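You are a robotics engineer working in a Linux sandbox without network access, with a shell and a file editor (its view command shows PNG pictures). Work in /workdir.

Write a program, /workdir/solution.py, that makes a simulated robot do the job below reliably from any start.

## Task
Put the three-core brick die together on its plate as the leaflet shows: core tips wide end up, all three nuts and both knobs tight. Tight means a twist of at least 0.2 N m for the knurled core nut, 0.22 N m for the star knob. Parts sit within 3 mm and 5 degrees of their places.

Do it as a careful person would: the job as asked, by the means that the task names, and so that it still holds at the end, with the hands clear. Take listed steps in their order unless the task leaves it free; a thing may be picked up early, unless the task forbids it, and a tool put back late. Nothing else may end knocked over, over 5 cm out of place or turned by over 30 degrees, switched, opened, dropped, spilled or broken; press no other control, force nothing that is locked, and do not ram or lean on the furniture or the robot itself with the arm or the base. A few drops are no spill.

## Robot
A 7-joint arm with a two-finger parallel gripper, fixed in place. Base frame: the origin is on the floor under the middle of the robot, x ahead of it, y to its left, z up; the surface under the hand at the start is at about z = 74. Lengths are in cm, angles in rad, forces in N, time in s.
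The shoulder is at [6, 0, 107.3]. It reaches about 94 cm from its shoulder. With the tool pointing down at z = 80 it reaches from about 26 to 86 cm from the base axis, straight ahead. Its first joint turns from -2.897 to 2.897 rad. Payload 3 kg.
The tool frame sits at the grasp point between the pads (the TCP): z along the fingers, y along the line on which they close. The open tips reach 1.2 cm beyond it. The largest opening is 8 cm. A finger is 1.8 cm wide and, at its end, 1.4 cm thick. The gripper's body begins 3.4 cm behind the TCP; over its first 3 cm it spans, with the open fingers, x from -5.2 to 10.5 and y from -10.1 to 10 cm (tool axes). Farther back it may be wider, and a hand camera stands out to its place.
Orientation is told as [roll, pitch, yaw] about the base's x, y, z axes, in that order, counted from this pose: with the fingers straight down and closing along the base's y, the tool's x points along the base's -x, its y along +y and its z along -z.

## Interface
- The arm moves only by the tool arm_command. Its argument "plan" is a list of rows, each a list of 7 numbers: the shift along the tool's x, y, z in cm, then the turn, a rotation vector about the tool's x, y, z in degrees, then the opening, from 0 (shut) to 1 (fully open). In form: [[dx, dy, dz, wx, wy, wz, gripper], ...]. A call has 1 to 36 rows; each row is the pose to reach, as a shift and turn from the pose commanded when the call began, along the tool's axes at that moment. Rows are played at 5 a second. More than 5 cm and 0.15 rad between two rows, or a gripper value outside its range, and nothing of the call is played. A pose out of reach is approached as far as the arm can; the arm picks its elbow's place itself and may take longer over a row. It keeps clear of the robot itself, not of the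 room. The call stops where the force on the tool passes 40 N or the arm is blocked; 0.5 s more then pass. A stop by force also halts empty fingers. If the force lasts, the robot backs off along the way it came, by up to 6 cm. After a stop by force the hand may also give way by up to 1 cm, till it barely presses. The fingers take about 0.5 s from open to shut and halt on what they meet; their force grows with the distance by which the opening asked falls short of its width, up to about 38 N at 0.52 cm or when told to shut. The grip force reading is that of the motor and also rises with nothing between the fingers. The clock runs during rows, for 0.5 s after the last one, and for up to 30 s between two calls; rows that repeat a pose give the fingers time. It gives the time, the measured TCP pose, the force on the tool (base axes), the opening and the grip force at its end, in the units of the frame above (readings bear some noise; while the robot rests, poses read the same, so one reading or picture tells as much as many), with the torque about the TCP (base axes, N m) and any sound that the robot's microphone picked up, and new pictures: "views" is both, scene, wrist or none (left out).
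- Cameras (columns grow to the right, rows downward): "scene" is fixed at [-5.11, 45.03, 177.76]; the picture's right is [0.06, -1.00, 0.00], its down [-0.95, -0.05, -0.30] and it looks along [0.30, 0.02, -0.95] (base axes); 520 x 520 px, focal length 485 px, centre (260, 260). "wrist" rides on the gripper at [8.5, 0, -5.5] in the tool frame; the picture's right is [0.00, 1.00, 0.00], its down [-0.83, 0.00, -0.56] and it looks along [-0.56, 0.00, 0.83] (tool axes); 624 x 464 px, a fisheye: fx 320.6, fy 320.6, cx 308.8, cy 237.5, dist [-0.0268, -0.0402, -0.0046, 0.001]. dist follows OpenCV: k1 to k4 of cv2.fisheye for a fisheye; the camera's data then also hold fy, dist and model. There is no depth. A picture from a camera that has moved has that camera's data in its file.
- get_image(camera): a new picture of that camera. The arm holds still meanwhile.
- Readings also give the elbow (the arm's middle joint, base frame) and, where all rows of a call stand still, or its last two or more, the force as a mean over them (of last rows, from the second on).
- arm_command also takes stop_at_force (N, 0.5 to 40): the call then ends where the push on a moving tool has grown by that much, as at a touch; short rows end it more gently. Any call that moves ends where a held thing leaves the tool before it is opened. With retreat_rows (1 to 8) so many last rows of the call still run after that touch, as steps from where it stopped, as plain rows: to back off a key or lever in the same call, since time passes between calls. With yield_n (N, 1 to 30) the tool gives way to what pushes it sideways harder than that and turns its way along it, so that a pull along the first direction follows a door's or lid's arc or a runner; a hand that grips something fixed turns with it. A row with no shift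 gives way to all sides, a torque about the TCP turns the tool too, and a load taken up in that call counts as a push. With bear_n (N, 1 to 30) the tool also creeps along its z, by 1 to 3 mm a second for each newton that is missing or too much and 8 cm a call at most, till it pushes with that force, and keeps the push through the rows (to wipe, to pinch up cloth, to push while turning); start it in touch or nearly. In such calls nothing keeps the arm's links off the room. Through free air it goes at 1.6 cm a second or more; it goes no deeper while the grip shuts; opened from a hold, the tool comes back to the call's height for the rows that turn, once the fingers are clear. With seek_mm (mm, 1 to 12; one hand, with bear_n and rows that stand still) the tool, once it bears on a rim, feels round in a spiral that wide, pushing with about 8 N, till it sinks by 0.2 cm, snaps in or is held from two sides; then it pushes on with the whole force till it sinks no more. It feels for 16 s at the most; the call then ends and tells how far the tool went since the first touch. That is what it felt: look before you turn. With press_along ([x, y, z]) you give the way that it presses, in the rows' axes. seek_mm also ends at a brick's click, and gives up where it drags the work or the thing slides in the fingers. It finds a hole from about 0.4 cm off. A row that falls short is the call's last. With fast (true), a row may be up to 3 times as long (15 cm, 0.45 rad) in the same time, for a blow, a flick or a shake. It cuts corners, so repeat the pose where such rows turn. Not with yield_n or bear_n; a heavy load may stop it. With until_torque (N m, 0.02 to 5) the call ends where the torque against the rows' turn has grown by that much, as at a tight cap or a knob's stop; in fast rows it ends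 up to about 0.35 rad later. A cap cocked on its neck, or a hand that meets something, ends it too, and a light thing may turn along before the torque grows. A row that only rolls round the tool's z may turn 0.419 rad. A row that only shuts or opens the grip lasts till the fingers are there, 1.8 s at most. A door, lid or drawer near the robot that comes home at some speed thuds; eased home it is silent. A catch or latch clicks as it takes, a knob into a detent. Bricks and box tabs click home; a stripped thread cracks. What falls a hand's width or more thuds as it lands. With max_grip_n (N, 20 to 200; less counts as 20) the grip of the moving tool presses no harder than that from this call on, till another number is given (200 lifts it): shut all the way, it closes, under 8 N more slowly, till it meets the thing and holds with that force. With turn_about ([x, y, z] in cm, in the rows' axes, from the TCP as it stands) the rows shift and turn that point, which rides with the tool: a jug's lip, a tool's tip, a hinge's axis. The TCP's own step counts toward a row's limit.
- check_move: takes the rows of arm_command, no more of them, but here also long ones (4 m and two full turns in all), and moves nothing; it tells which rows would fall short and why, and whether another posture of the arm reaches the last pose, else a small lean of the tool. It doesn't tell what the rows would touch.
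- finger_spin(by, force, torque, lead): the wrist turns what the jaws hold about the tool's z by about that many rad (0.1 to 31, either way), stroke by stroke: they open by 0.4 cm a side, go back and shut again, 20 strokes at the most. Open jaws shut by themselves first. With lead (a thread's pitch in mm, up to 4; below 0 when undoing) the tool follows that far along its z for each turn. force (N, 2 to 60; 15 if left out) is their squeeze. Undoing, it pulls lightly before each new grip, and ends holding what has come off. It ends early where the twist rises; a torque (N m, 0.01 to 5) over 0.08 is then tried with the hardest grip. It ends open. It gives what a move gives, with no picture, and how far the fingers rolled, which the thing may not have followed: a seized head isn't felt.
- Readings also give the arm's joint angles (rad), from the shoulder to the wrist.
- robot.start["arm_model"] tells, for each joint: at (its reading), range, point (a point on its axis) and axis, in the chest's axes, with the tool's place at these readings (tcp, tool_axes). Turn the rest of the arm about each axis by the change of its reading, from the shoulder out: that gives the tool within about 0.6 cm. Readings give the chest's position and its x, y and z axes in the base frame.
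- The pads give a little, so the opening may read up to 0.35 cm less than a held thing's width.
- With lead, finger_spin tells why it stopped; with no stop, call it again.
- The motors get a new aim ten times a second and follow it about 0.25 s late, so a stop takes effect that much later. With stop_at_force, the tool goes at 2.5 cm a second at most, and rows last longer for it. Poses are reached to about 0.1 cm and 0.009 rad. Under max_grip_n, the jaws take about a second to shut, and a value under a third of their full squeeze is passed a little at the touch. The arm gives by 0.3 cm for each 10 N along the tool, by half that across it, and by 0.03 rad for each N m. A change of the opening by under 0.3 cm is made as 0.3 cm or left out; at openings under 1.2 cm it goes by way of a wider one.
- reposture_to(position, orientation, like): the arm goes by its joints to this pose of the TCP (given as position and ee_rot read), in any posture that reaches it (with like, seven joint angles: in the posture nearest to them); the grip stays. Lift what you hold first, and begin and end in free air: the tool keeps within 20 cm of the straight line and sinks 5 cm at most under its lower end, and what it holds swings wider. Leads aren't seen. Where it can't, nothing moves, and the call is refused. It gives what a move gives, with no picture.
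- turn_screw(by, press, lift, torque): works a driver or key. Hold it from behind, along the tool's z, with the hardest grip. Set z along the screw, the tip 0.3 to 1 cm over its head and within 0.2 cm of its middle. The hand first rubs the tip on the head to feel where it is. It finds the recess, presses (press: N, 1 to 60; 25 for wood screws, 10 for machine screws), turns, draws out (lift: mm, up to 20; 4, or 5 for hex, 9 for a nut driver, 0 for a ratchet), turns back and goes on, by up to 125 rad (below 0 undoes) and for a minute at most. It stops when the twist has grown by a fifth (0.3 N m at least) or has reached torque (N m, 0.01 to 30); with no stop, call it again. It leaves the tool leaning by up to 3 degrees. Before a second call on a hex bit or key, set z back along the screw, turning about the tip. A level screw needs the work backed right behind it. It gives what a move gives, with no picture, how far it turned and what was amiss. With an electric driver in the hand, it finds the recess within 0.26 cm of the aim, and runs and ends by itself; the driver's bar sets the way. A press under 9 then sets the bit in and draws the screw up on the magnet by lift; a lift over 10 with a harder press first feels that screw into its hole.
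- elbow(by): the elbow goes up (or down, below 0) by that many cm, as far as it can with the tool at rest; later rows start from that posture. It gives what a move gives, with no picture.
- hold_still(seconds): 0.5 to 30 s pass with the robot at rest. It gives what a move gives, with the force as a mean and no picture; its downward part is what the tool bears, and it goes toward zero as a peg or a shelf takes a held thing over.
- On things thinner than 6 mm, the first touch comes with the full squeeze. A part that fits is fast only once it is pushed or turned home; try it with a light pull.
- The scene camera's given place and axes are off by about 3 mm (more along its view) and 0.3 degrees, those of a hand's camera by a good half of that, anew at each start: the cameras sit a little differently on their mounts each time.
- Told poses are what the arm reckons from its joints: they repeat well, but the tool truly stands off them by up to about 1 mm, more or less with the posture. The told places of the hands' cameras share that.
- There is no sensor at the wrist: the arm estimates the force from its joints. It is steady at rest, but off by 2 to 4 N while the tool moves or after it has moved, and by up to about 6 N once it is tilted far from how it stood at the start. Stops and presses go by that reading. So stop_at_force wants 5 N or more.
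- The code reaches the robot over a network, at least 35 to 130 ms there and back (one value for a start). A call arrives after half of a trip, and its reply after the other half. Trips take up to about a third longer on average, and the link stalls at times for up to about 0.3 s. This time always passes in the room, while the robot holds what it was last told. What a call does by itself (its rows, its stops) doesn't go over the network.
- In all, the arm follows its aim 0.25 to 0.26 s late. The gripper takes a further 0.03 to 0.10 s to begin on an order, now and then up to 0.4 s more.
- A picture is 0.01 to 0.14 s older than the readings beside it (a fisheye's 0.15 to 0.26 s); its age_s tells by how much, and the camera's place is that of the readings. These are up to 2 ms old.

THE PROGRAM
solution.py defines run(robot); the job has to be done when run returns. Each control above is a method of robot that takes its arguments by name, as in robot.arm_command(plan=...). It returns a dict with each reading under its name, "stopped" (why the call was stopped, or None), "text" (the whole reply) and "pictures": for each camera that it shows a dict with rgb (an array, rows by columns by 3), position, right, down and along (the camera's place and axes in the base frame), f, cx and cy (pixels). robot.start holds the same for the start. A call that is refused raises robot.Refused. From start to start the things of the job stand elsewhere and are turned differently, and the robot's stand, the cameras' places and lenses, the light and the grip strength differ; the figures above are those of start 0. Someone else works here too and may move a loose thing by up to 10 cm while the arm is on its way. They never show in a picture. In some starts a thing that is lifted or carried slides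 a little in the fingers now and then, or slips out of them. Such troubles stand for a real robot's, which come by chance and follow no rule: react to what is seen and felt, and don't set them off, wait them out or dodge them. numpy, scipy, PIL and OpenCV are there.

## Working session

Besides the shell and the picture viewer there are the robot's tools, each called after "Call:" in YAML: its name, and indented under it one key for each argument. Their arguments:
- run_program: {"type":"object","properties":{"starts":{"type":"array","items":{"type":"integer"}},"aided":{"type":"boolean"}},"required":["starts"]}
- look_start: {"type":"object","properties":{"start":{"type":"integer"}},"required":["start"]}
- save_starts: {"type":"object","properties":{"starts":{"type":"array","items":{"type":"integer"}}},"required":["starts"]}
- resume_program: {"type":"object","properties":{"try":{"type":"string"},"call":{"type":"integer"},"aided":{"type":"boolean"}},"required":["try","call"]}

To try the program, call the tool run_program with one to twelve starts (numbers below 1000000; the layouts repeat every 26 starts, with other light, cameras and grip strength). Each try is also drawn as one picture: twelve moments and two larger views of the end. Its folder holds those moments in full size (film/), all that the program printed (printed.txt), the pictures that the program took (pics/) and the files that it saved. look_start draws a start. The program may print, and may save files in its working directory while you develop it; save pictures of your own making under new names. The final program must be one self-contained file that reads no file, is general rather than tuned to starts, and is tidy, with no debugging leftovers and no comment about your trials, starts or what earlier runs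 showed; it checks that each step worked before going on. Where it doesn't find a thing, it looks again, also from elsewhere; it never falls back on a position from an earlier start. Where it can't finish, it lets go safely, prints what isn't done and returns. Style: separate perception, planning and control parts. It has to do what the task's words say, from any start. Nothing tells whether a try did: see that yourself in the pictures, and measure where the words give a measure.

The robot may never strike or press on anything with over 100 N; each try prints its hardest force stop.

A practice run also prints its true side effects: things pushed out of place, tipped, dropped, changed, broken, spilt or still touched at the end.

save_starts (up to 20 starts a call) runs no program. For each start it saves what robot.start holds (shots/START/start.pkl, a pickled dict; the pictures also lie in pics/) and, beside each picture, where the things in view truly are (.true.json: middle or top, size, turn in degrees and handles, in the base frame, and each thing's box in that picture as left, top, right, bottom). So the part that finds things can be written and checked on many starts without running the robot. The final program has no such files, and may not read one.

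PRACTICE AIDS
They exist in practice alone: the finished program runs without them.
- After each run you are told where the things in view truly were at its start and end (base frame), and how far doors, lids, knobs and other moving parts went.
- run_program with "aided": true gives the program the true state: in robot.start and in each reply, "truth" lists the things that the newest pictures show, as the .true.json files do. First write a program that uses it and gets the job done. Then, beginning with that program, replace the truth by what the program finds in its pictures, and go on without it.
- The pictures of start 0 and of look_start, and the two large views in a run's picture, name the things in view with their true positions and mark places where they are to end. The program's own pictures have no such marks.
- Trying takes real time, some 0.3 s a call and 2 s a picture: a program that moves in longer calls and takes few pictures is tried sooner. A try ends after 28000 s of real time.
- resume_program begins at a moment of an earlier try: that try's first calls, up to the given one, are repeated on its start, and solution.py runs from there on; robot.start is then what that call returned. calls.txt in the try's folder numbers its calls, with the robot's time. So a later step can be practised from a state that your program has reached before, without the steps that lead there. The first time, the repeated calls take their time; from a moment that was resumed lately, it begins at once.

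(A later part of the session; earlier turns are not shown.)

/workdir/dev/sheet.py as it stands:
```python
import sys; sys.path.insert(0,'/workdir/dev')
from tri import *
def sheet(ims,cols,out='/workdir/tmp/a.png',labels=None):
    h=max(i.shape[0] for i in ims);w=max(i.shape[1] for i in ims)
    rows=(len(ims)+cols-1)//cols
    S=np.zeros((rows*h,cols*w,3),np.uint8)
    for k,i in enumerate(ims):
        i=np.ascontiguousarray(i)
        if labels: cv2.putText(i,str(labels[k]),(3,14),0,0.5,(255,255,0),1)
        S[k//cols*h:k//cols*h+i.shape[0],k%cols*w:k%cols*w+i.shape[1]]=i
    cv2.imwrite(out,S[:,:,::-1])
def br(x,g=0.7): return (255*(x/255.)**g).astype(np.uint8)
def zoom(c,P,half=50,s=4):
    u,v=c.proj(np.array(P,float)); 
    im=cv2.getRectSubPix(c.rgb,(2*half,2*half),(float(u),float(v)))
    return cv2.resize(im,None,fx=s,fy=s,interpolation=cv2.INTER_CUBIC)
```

View /workdir/runs/042_start317/film.png

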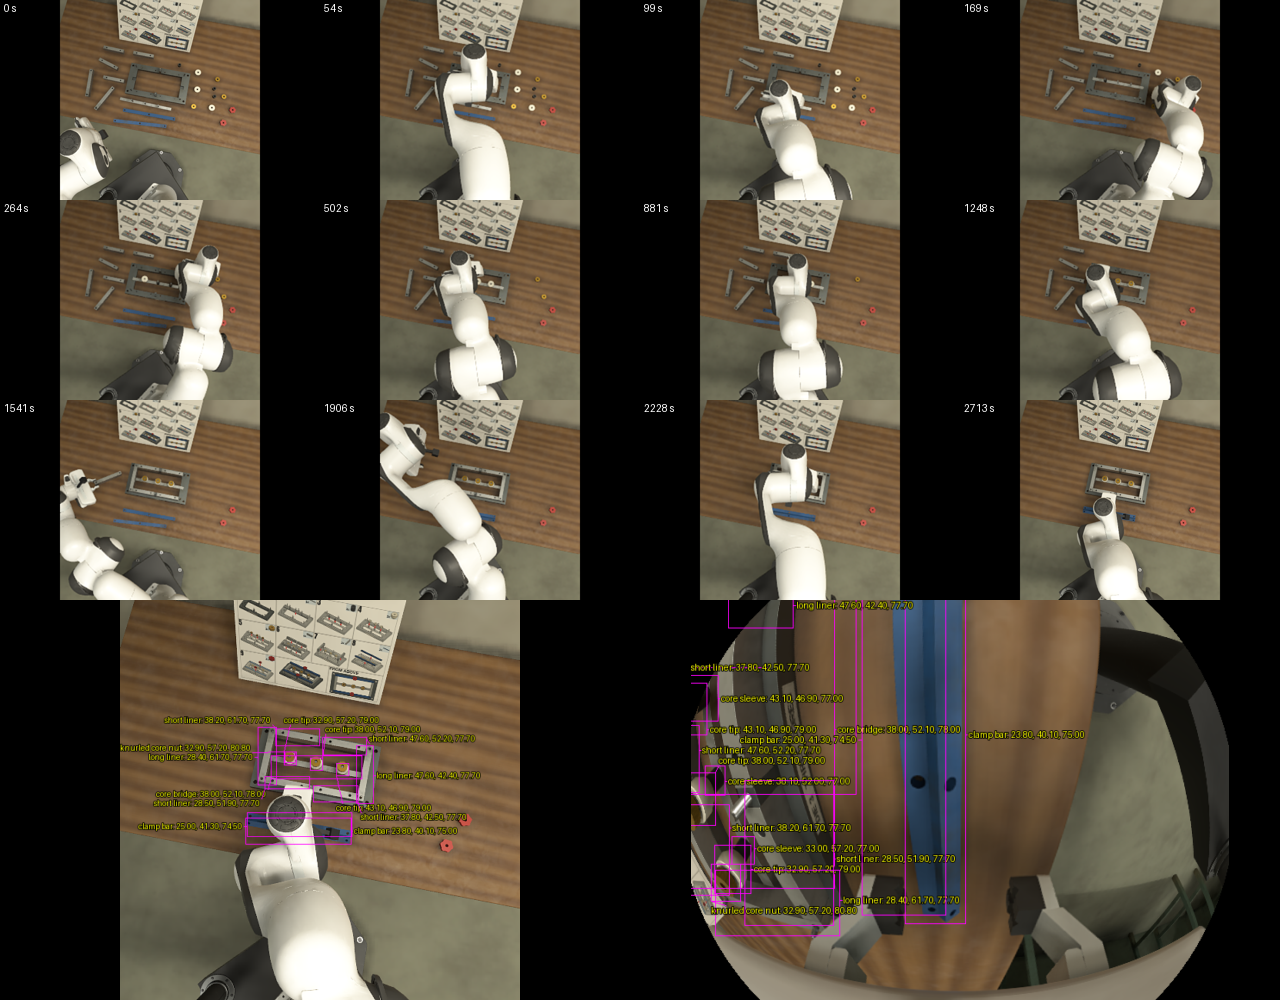

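```bash
cd /workdir; cat src/60_job.py
```

```text
# =============================================================================
# Control: the job
# =============================================================================

SURVEY_Z = 105.0
SURVEY_SPOTS = ((-26, -9), (26, -9), (0, -9), (30, 8), (-30, 8), (-28, -20), (28, -20), (0, 8), (46, -6), (-46, -6))
SURVEY_YAWS = (0.0, 1.6, -1.2)
HOME_GAP, THREAD_GAP = 0.16, 0.1
TRIES, TRIES_PER_STEP = 8, 16


class Job:
    """Finds the parts and mounts them one by one, checking each before the next."""

    def __init__(self, robot):
        self.robot = robot
        self.arm = Arm(robot)
        self.bench = None
        self.held = None
        self.in_hand = None

    # Getting about and looking round

    def try_to_travel(self, goal):
        """Takes the hand, and what it holds, to a pose over whatever stands in the way; tells if it got there."""
        arm, bench, goal = self.arm, self.bench, not_too_near(goal)
        if arm.wound:
            arm.unwind()
        body, step = hand_points(max(arm.opening, arm.width)), 3.0
        if self.held:
            body, step = np.vstack([body, apply(self.in_hand, part_points(self.held))]), 1.2
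        if bench:
            relief = Relief(bench.models(), 1.5, TABLE_Z + bench.tallest_loose() - 0.6)
        else:
            relief = Relief([], 0, SURVEY_Z - 3)
        unhindered = arm.move(plan_route(arm.aim, arm.wrist_turn, goal, body, relief, step), 1.3 * step)
        arrived = unhindered and (arm.miss(goal) < 0.3 or arm.move([goal], step) and arm.miss(goal) < 0.4)
        if not arrived: note('      short', goal[:3, 3], hand_angles(goal), '%.2f' % arm.miss(goal), arm.joints, [l for l in arm.reply['text'].split('\n') if 'reach' in l])  #dev
        if bench and not arrived:
            bench.failures.append(goal)
        return arrived

    def travel(self, goal):
        if not self.try_to_travel(goal):
            raise Setback("the arm did not get to its goal")

    def look_from(self, place, yaw, lean=0.0):
        """A view from near a place; from wherever the arm has got to, if it falls short."""
        self.try_to_travel(hand_pose(within_reach(place, 72), yaw, lean))
        return self.arm.look()

    def find_plate(self, guesses):
        """Looks for the plate at each guess, and then to both sides of the last."""
        sides = [SHOULDER + 55 * heading(bearing(guesses[-1]) + side) for side in (0.5, -0.5, 1, -1)]
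        for guess in guesses + sides:
            away = bearing(guess)
            view = self.look_from(np.r_[(guess - 6 * heading(away))[:2], SURVEY_Z], away, 0.25)
            for plate in detect(view, [PLATE], guess, 25):
                note('plate', plate.score, plate.place)  #dev
                behind = plate.pose[:3, 1] @ heading(bearing(plate.place)) > 0
                return Thing(PLATE, plate.footing @ flat_pose(0, 0, 0, 0 if behind else math.pi))
        raise Stuck("the plate was not found")

    def find_leaflet(self, plate):
        """Looks for the leaflet, which the hand has to keep clear of, from over the plate and beside it."""
        away = yaw_of(plate.pose) + math.pi / 2
        for x, y, swing in ((0, 3, 0), (-12, 0, -0.4), (12, 0, 0.4), (0, -6, 0)):
            view = self.look_from(apply(plate.pose, (x, y, SURVEY_Z - TABLE_Z)), away + swing, 0.2)
            leaflet = detect_leaflet(view, plate)
            if leaflet:
                return leaflet
        raise Stuck("the leaflet was not found")

    def survey(self):
        """Finds the plate and the leaflet, calibrates the wrist camera, and finds the parts."""
        scene = View(self.robot.start["pictures"]["scene"])
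        middle = scene.on_level(scene.centre, TABLE_Z)
        plate = self.find_plate([thing.place for thing in detect(scene, [PLATE], middle, 35)] + [middle])
        self.bench = Bench(plate, self.find_leaflet(plate))
        yaws = yaw_of(plate.pose) + math.pi / 2 + np.array([-1.3, -0.4, 0.6, 1.6])
        views = [self.look_from(plate.place + 3 * heading(yaw) + (0, 0, 16), yaw) for yaw in yaws]
        self.arm.mount_error, plate.pose = calibrate_mount(views, PLATE.shape, plate.pose)
        note('leaflet', tw(inverse(plate.pose) @ self.bench.leaflet.pose), 'mount', self.arm.mount_error, 'plate', repr(to_twist(plate.pose).round(4).tolist()).replace(',', ''))  #dev
        self.search(SURVEY_SPOTS, 0.0, lambda: all(self.bench.sure_of(k) >= self.bench.wanted(k) for k in PARTS))

    def search(self, spots, yaw, done):
        """Looks over the table from above one spot after another, until done."""
        bench = self.bench
        yaw += yaw_of(bench.plate.pose) + math.pi / 2
        for spot in spots:
            if done():
                return
            above = apply(bench.plate.pose, (*spot, 26))
            bench.update(self.look_from(above, yaw, 0.2), above + 5 * heading(yaw), 27)
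            note('  survey', spot, [len(bench.of_kind(k)) for k in PARTS])  #dev

    def search_for(self, kind, round_number):
        """Looks for a missing part, which may have fallen over, from the nearest spots first."""
        bench = self.bench
        here = apply(inverse(bench.plate.pose), self.arm.tool[:3, 3])
        if round_number:
            bench.fallen.add(kind)
        spots = [tuple(here[:2])] + sorted(SURVEY_SPOTS, key=lambda spot: distance(spot, here))
        self.search(spots, SURVEY_YAWS[round_number % len(SURVEY_YAWS)], lambda: bench.sure_of(kind))

    def fit_plate(self, view, seat):
        """The plate as this view shows it, most true to the seat; follows it if it has been moved."""
        bench = self.bench
        shape, frame = bench.assembly(), bench.plate.pose @ seat.pose
        freedom = np.array([0.15, 0.15, 0.08, 0.002, 0.002, 0.004])
        fit = fit_pose([view], shape, bench.plate.pose, freedom, (), (5, 3, 2, 2), frame)
        note('      plate %.2f' % fit.support, fit.count, tw(inverse(frame) @ fit.pose @ seat.pose))  #dev
        if fit.support > 0.45:
            return fit.pose
        wide = fit_pose([view], shape, bench.plate.pose, freedom * (5, 5, 1, 1, 1, 8), (), (20, 12, 8, 5, 3, 2), frame)
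        if wide.support > max(0.5, fit.support + 0.15):
            bench.plate = Thing(PLATE, wide.pose)
            return wide.pose
        if fit.support > 0.3:
            return fit.pose
        bench.plate = self.find_plate([bench.plate.place])
        raise Setback("the plate is not where it was")

    # Taking a part and putting it down

    def choose(self, kind):
        """The best grip or push for a part of this kind; looks for one if none is known."""
        bench = self.bench
        for round_number in range(len(SURVEY_YAWS) + 1):
            self.search_for(kind, round_number)
            plan = plan_handling(bench, bench.candidates(), self.arm.yaw)
            if plan and bench.failures_like(plan.tool) <= round_number:
                return plan
            for thing in bench.of_kind(kind):
                thing.score = min(thing.score, SURE_SCORE)
        raise Stuck(f"no {kind.name} was found that can be gripped")

    def approach(self, kind):
        """Goes to look at a loose part from close by; gives the grip or push for it, and the view."""
        arm, bench, confirmed = self.arm, self.bench, None
        for _ in range(TRIES):
            plan = self.choose(kind)
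            note('  ', type(plan).__name__, plan.thing.place, 'rest', kind.rests.index(plan.thing.rest), 'r %.0f' % distance(plan.thing.place, SHOULDER), 'turn %.2f' % wrist_turn(plan.tool), hand_angles(plan.tool)[1:], 'open', plan.opening, 'regrips', getattr(plan, 'regrips', 0), 'cost %.1f' % getattr(plan, 'cost', 0))  #dev
            seen_before = plan.thing is confirmed
            arm.opening = plan.opening
            self.travel(raised(plan.tool, LOOK_HEIGHT))
            view = arm.look()
            bench.update(view, plan.thing.place, 13)
            confirmed = bench.nearest(kind, plan.thing.place, 1.5)
            note('      seen', confirmed and (round(float(confirmed.score), 2), kind.rests.index(confirmed.rest), confirmed.place - plan.thing.place))  #dev
            if confirmed is None or confirmed.score < DOUBTFUL_SCORE and not seen_before:
                bench.failures.append(plan.tool)
                continue
            plan = plan_handling(bench, [confirmed], arm.yaw)
            if plan and arm.miss(raised(plan.tool, LOOK_HEIGHT)) < 5:
                return plan, view
            if plan and seen_before:
                self.travel(raised(plan.tool, LOOK_HEIGHT))
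                return plan, view
        raise Setback(f"the {kind.name} was not where it had been seen")

    def lower_fingers(self, plan):
        arm = self.arm
        arm.opening = plan.opening
        arm.move([raised(plan.tool, 5)] * 2, 1.5)
        if not arm.move([plan.tool], 0.5, stop_at_force=12) or arm.miss(plan.tool) > 0.5:
            raise Setback(f"the fingers did not get down to the {plan.thing.kind.name}")

    def push(self, push):
        arm = self.arm
        self.lower_fingers(push)
        arm.move([push.end], 0.3, stop_at_force=20)
        push.thing.pose = shifted(push.outcome, (arm.tool - push.end)[:3, 3] * (1, 1, 0))
        arm.move([shifted(arm.aim, -0.4 * heading(azimuth((push.end - push.tool)[:3, 3])))], 0.5)
        arm.rise(LOOK_HEIGHT)

    def take(self, grip, view):
        arm, bench, thing = self.arm, self.bench, grip.thing
        kind = thing.kind
        self.lower_fingers(grip)
        bench.loose.remove(thing)
        close, others = arm.look(), bench.models()
        freedom = np.array([0.3, 0.3, 0.1, 0, 0, 0.03 * bool(thing.rest.period)])
        fit = fit_pose([view, close], kind.shape, thing.pose, freedom, others, (4, 3, 2, 2), thing.footing)
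        still = fit_pose([close], kind.shape, fit.pose, freedom / 10, others, (2,), thing.footing)
        if still.support < 0.5:
            fit = still = fit_pose([close], kind.shape, fit.pose, freedom / 4, others, (8, 5, 3, 2), thing.footing)
        note('      at part %.2f %.2f' % (fit.support, still.support), tw(inverse(thing.pose) @ fit.pose))  #dev
        if still.support < 0.3:
            raise Setback(f"the {kind.name} is not between the fingers")
        arm.shut()
        note('      width', arm.width, grip.width)  #dev
        narrowest = min(grip.width, *kind.size) if grip.regrips else grip.width
        if not narrowest - 0.45 < arm.width < grip.width + 0.3:
            arm.open(grip.opening)
            raise Setback(f"the fingers did not shut on the {kind.name}")
        self.held, self.in_hand = kind, settle_in_jaws(kind, inverse(close.tool) @ fit.pose)

    def let_go(self):
        self.held = None
        self.arm.open(self.arm.width + 1.4)

    def look_at_held(self):
        """Finds how the part sits in the jaws; gives the view, and whether the part was made out."""
        view = self.arm.look()
        fit = fit_in_hand(view, self.held, self.in_hand)
        self.in_hand = inverse(view.tool) @ fit.pose
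        view.hand.append((self.held.shape, fit.pose))
        return view, fit.support > 0.3

    def put_aside(self):
        """Sets the held part down on a free place within easy reach, as upright as the hand can."""
        arm, bench, kind, hover = self.arm, self.bench, self.held, None
        for _ in range(4):
            plan = plan_putting_down(bench, kind, self.in_hand, arm.tool)
            if plan is None:
                raise Stuck(f"there is no free place for the {kind.name}")
            put, thing = plan
            note('   aside', thing.place, 'rest', kind.rests.index(thing.rest), 'turn %.2f' % wrist_turn(put), hand_angles(put)[1:], plan_landing(kind, self.in_hand))  #dev
            arrived, hover = hover is not None and arm.miss(raised(put, 3)) < 3, raised(put, 3)
            if arrived:
                break
            if not self.try_to_travel(hover):
                raise Askew(f"the {kind.name} could not be taken to a free place")
            bench.update(self.look_at_held()[0], thing.place, 12)
        arm.move([raised(put, 1.5)] * 2, 0.5)
        arm.move([raised(put, -0.1)], 0.3, stop_at_force=10)
        note('      put %.2f' % (arm.tool - put)[2, 3])  #dev
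        self.let_go()
        bench.loose.append(thing)
        if thing.rest is not kind.upright:
            bench.fallen.add(kind)
        arm.rise(LOOK_HEIGHT)

    def fetch(self, kind):
        """Gets a part of this kind into a grip for mounting, by way of better places if need be."""
        for _ in range(TRIES):
            plan, view = self.approach(kind)
            self.bench.failures.append(plan.tool)
            if isinstance(plan, Push):
                self.push(plan)
                continue
            self.take(plan, view)
            self.bench.failures.pop()
            dev_hook(self, plan)  #dev
            if not plan.regrips:
                return
            self.put_aside()
        raise Setback(f"the {kind.name} could not be gripped upright")

    # Mounting

    def offset(self, home):
        """Where the held part is, counted from the pose home."""
        return (inverse(home) @ self.arm.tool @ self.in_hand)[:3, 3]

    def aim_at(self, seat):
        """Looks at the held part and the plate; gives the plate's pose and the part's on its seat."""
        view, made_out = self.look_at_held()
        pitch = math.acos(min(1.0, -self.in_hand[2, 2]))
        if not made_out or pitch > (0.05 if seat.thread else 0.1):
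            raise Askew(f"the {seat.kind.name} sits askew in the fingers")
        plate = self.fit_plate(view, seat)
        return plate, turned_like(plate @ seat.pose, seat.kind, view.tool @ self.in_hand)

    def press_home(self, seat, plate, home):
        """Lowers the held part over its guides, feeling for them where it is held up."""
        arm, poses = self.arm, way_in(seat, plate, home, self.in_hand)
        arm.move([poses[0]] * 2, 0.5)
        arm.move(poses[1:], 0.3, stop_at_force=14)
        gaps = [math.inf, self.offset(home)[2] - seat.thread]
        note('      down %.2f' % gaps[-1], arm.reply['ft_force'], self.offset(home))  #dev
        while (THREAD_GAP if seat.thread else HOME_GAP) < gaps[-1] < gaps[-2] - 0.1:
            arm.feel_in()
            gaps.append(self.offset(home)[2] - seat.thread)
            note('      felt %.2f' % gaps[-1], arm.reply['ft_force'], self.offset(home))  #dev
        return gaps[-1] <= HOME_GAP

    def insert(self, seat):
        """Brings the held part down on its seat, or on to its thread; gives the seat's pose."""
        arm, bench = self.arm, self.bench
        for tries_left in (3, 2, 1, 0):
            offset = self.offset(bench.plate.pose @ seat.pose)
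            if math.hypot(*offset[:2]) < 0.8 and offset[2] < seat.guide + 0.3:
                _, home = self.aim_at(seat)
                if self.offset(home)[2] - seat.thread <= HOME_GAP and math.hypot(*self.offset(home)[:2]) < 0.3:
                    return home
                arm.move([raised(arm.aim, seat.guide + HEADROOM - offset[2])], 0.5)
            if tries_left:
                home = bench.plate.pose @ plan_mounting(bench, seat, self.in_hand, arm.yaw)
                self.travel(raised(way_in(seat, bench.plate.pose, home, self.in_hand)[0], HEADROOM - 0.4))
                plate, home = self.aim_at(seat)
                if self.press_home(seat, plate, home):
                    return home
        raise Askew(f"the {seat.kind.name} did not go on to its seat")

    def tighten(self, kind, home):
        """Screws the part down until it has twice been felt to resist or is long since home, and pulls it tight."""
        arm = self.arm
        for _ in range(5):
            stopped = arm.screw()
            if arm.width < 0.8 * kind.size[0]:
                raise Slipped("the part is no longer between the fingers")
            self.held = None
            place = apply(home, (0, 0, kind.grip_z + 0.35))
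            turning_back = [hand_pose(place, bearing(place) + share * arm.wrist_turn) for share in (0.5, 0, 0)]
            arm.move(turning_back, 0.5, stop_at_force=12)
            if (stopped or arm.twist(SEATED_TORQUE)) and (arm.twist(FULL_TORQUE) or arm.twist(SEATED_TORQUE)):
                break
        else:
            print(f"A {kind.name} was turned with the hardest grip, but its torque could not be felt.")
        arm.pull_tight()

    def find_on_seat(self, seat):
        """The part that is on a seat or its guides, and whether it is down; looks from two sides."""
        arm, bench, kind = self.arm, self.bench, seat.kind
        above = apply(bench.plate.pose @ seat.pose, (0, 0, kind.grip_z + LOOK_HEIGHT))
        yaw, caught = yaw_of(bench.plate.pose) + math.pi / 2, None
        for swing in (None, 0.7, -0.7):
            if swing or distance(arm.tool[:3, 3], above) > 4:
                self.travel(hand_pose(above, yaw + (swing or 0)))
            view = arm.look()
            plate = self.fit_plate(view, seat)
            fit = fit_on_seat(view, kind, plate @ seat.pose, seat.guide, [(bench.assembly(), plate)])
            off = to_twist(inverse(plate @ seat.pose) @ fit.pose)
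            note('      sits %.2f' % fit.support, fit.count, tw(from_twist(off)))  #dev
            if fit.support > 0.5 and np.abs(off[:3]).max() < 0.2:
                return Thing(kind, fit.pose, 1.0), True
            if fit.support > 0.6:
                caught = Thing(kind, fit.pose, 1.0)
        return caught, False

    def look_for_lost(self, seat):
        """Looks for a part that has left the fingers: on the table around, on its seat, and on the die."""
        arm, bench, place = self.arm, self.bench, self.arm.tool[:3, 3]
        note('   slipped at', arm.reply['time'], place, 'plate frame', apply(inverse(bench.plate.pose), place))  #dev
        carried, self.held, part = arm.tool @ self.in_hand, None, None
        bench.fallen.add(seat.kind)
        arm.rise(max(2.0, TABLE_Z + 16 - place[2]))
        arm.open(FULL_OPENING)
        yaw = bearing(place)
        view = self.look_from(np.r_[(place + 3 * heading(yaw))[:2], TABLE_Z + 18], yaw)
        bench.update(view, place, 20)
        if distance(place, apply(bench.plate.pose, seat.pose[:3, 3])) < 5:
            part, _ = self.find_on_seat(seat)
        if part is None and bench.over_plate(place, 2):
            below = flat_pose(*carried[:2, 3], TABLE_Z, yaw_of(carried))
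            part = fit_on_die(view, seat.kind, below, bench.fixtures())
        if part and not bench.is_mounted(part):
            bench.lodge(part)

    def try_to_mount(self, seat, setback):
        """One try at a step, after mending what the last setback left behind."""
        arm, bench, kind = self.arm, self.bench, seat.kind
        if isinstance(setback, Slipped):
            self.look_for_lost(seat)
        elif isinstance(setback, Askew):
            self.put_aside()
        elif setback and not self.held:
            arm.rise(LOOK_HEIGHT)
            bench.update(arm.look(), arm.tool[:3, 3], 13)
        if not self.held:
            self.fetch(kind)
        home = self.insert(seat)
        if seat.thread:
            self.tighten(kind, home)
        else:
            self.let_go()
        arm.rise(LOOK_HEIGHT)
        part, down = self.find_on_seat(seat)
        if part is None:
            raise Slipped("the part is not on its seat")
        if not down:
            bench.lodge(part)
            raise Setback(f"the {kind.name} is not down on its seat")

    def mount(self, seat):
        last_setback = None
        for _ in range(TRIES_PER_STEP):
            try:
                self.try_to_mount(seat, last_setback)
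                return self.bench.fill(seat)
            except Setback as setback:
                print(f"Trying again at the {seat.kind.name}: {setback}.")
                note('SETBACK', setback)  #dev
                last_setback = setback
        raise Stuck(f"the {seat.kind.name} could not be mounted")

    def work(self):
        self.survey()
        dev_skip(self)  #dev
        for seat in list(self.bench.open_seats):
            note(seat.kind.name, seat.pose[:2, 3], 't', self.arm.reply['time'])  #dev
            self.mount(seat)

    def withdraw(self):
        """Sets down whatever is still in the hand, on a free place or else right there, and takes the hand clear."""
        arm = self.arm
        for _ in range(3):
            if self.held and arm.held_width:
                with suppress(Setback, Stuck):
                    self.put_aside()
        with suppress(Setback):
            if arm.held_width:
                arm.move([raised(arm.aim, TABLE_Z + 1.4 - arm.aim[2, 3])], 0.5, stop_at_force=8)
                self.let_go()
            arm.rise(8)


def run(robot):
    job = Job(robot)
    try:
        job.work()
        print("The die is assembled.")
    except (Stuck, Setback, robot.Refused) as trouble:
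        seats = job.bench.open_seats if job.bench else leaflet_steps()
        print(f"Stopped: {trouble}. Not mounted: {', '.join(seat.kind.name for seat in seats)}.")
    finally:
        job.withdraw()
```

```bash
cd /workdir; cat dev/ps.py; sed -n 1,5p runs/042_start317/calls.txt | cut -c1-250; awk 'NR>=470 && NR<=640' runs/042_start317/calls.txt | cut -c1-200 | head -180
```

```text
import sys,glob,json,cv2,numpy as np
sys.path.insert(0,'/workdir/dev')
from sheet import sheet,br
d,a,b=sys.argv[1],int(sys.argv[2]),int(sys.argv[3]); cols=int(sys.argv[4]) if len(sys.argv)>4 else 4
out=sys.argv[5] if len(sys.argv)>5 else '/workdir/tmp/a.png'
ims=[];lab=[]
for f in sorted(glob.glob(f'/workdir/runs/{d}/pics/*_wrist.png')):
    n=int(f.split('/')[-1][:3])
    if a<=n<=b:
        im=br(cv2.imread(f)[:,:,::-1],0.8); s=1600/cols/624
        ims.append(cv2.resize(im,None,fx=s,fy=s,interpolation=cv2.INTER_AREA)); j=json.load(open(f[:-3]+'json'))
        lab.append('%d %s'%(n,np.round(j['position'],0).astype(int)))
sheet(ims,cols,out,lab)
1 5.6 s arm_command
2 6.6 s arm_command
3 9.8 s arm_command
4 10.7 s arm_command
5 15.3 s arm_command
470 1597.5 s arm_command
471 1598.9 s arm_command
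472 1602.3 s arm_command
473 1604.1 s arm_command
474 1605.5 s arm_command
475 1609.7 s arm_command
476 1610.6 s arm_command
477 1618.2 s arm_command
478 1619.2 s arm_command
479 1624.2 s arm_command
480 1625.2 s arm_command
481 1629.1 s arm_command
482 1630.0 s arm_command
483 1633.4 s arm_command
484 1636.0 s arm_command
485 1636.9 s arm_command
486 1638.4 s arm_command
487 1639.4 s arm_command
488 1643.4 s arm_command
489 1644.4 s arm_command
490 1648.5 s arm_command
491 1649.5 s arm_command
492 1652.7 s arm_command
493 1655.3 s arm_command
494 1656.3 s arm_command
495 1657.7 s arm_command
496 1658.7 s arm_command
497 1662.7 s arm_command
498 1663.7 s arm_command
499 1666.8 s arm_command
500 1669.4 s arm_command
501 1670.3 s arm_command
502 1671.8 s arm_command
503 1678.2 s arm_command
504 1679.2 s arm_command
505 1685.2 s arm_command
506 1687.0 s arm_command
507 1688.0 s arm_command
508 1689.5 s arm_command
509 1691.6 s arm_command
510 1692.6 s arm_command
511 1695.1 s arm_command
512 1697.7 s arm_command
513 1698.7 s arm_command
514 1700.1 s arm_command
515 1703.3 s arm_command
516 1705.3 s arm_command
517 1706.7 s arm_command
518 1710.8 s arm_command
519 1711.8 s arm_command
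520 1716.2 s arm_command
521 1717.2 s arm_command
522 1721.3 s arm_command
523 1723.9 s arm_command
524 1726.1 s arm_command
525 1726.8 s arm_command
526 1728.2 s arm_command
527 1733.3 s arm_command
528 1734.3 s arm_command
529 1740.5 s arm_command
530 1741.4 s arm_command
531 1744.4 s arm_command
532 1747.0 s arm_command
533 1749.2 s arm_command
534 1749.9 s arm_command
535 1751.3 s arm_command
536 1756.2 s arm_command
537 1757.1 s arm_command
538 1761.2 s arm_command
539 1762.2 s arm_command
540 1765.4 s arm_command
541 1768.0 s arm_command
542 1769.0 s arm_command
543 1770.4 s arm_command
544 1771.4 s arm_command
545 1775.2 s arm_command
546 1776.2 s arm_command
547 1779.3 s arm_command
548 1781.8 s arm_command
549 1782.8 s arm_command
550 1784.3 s arm_command
551 1785.4 s arm_command
552 1786.8 s arm_command
553 1787.8 s arm_command
554 1790.9 s arm_command
555 1791.9 s arm_command
556 1794.5 s arm_command
557 1797.1 s arm_command
558 1798.1 s arm_command
559 1799.7 s arm_command
560 1800.8 s arm_command
561 1807.8 s arm_command
562 1808.8 s arm_command
563 1813.8 s arm_command
564 1814.8 s arm_command
565 1820.1 s arm_command
566 1821.1 s arm_command
567 1829.4 s arm_command
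568 1831.8 s arm_command
569 1832.7 s arm_command
570 1841.0 s arm_command
571 1843.4 s arm_command
572 1844.4 s arm_command
573 1847.5 s arm_command
574 1850.1 s arm_command
575 1852.2 s arm_command
576 1853.1 s arm_command
577 1854.4 s arm_command
578 1859.5 s arm_command
579 1860.5 s arm_command
580 1864.8 s arm_command
581 1865.7 s arm_command
582 1871.9 s arm_command
583 1872.9 s arm_command
584 1875.8 s arm_command
585 1876.8 s arm_command
586 1881.6 s arm_command
587 1882.6 s arm_command
588 1890.5 s arm_command
589 1891.4 s arm_command
590 1896.0 s arm_command
591 1896.9 s arm_command
592 1905.8 s arm_command
593 1906.9 s arm_command
594 1913.9 s arm_command
595 1914.9 s arm_command
596 1923.2 s arm_command
597 1924.2 s arm_command
598 1925.1 s arm_command
599 1933.3 s arm_command
600 1935.5 s arm_command
601 1936.5 s arm_command
602 1943.5 s arm_command
603 1944.4 s arm_command
604 1947.4 s arm_command
605 1950.2 s arm_command
606 1952.4 s arm_command
607 1953.1 s arm_command
608 1954.5 s arm_command
609 1959.7 s arm_command
610 1960.7 s arm_command
611 1964.4 s arm_command
612 1965.4 s arm_command
613 1972.5 s arm_command
614 1973.5 s arm_command
615 1976.5 s arm_command
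616 1977.4 s arm_command
617 1982.2 s arm_command
618 1983.2 s arm_command
619 1992.7 s arm_command
620 1993.7 s arm_command
621 1998.4 s arm_command
622 1999.4 s arm_command
623 2008.3 s arm_command
624 2009.3 s arm_command
625 2016.3 s arm_command
626 2017.3 s arm_command
627 2025.6 s arm_command
628 2026.6 s arm_command
629 2027.5 s arm_command
630 2035.7 s arm_command
631 2037.9 s arm_command
632 2038.9 s arm_command
633 2047.2 s arm_command
634 2048.2 s arm_command
635 2050.4 s arm_command
636 2051.4 s arm_command
637 2055.3 s arm_command
638 2056.3 s arm_command
639 2060.1 s arm_command
640 2061.0 s arm_command
```

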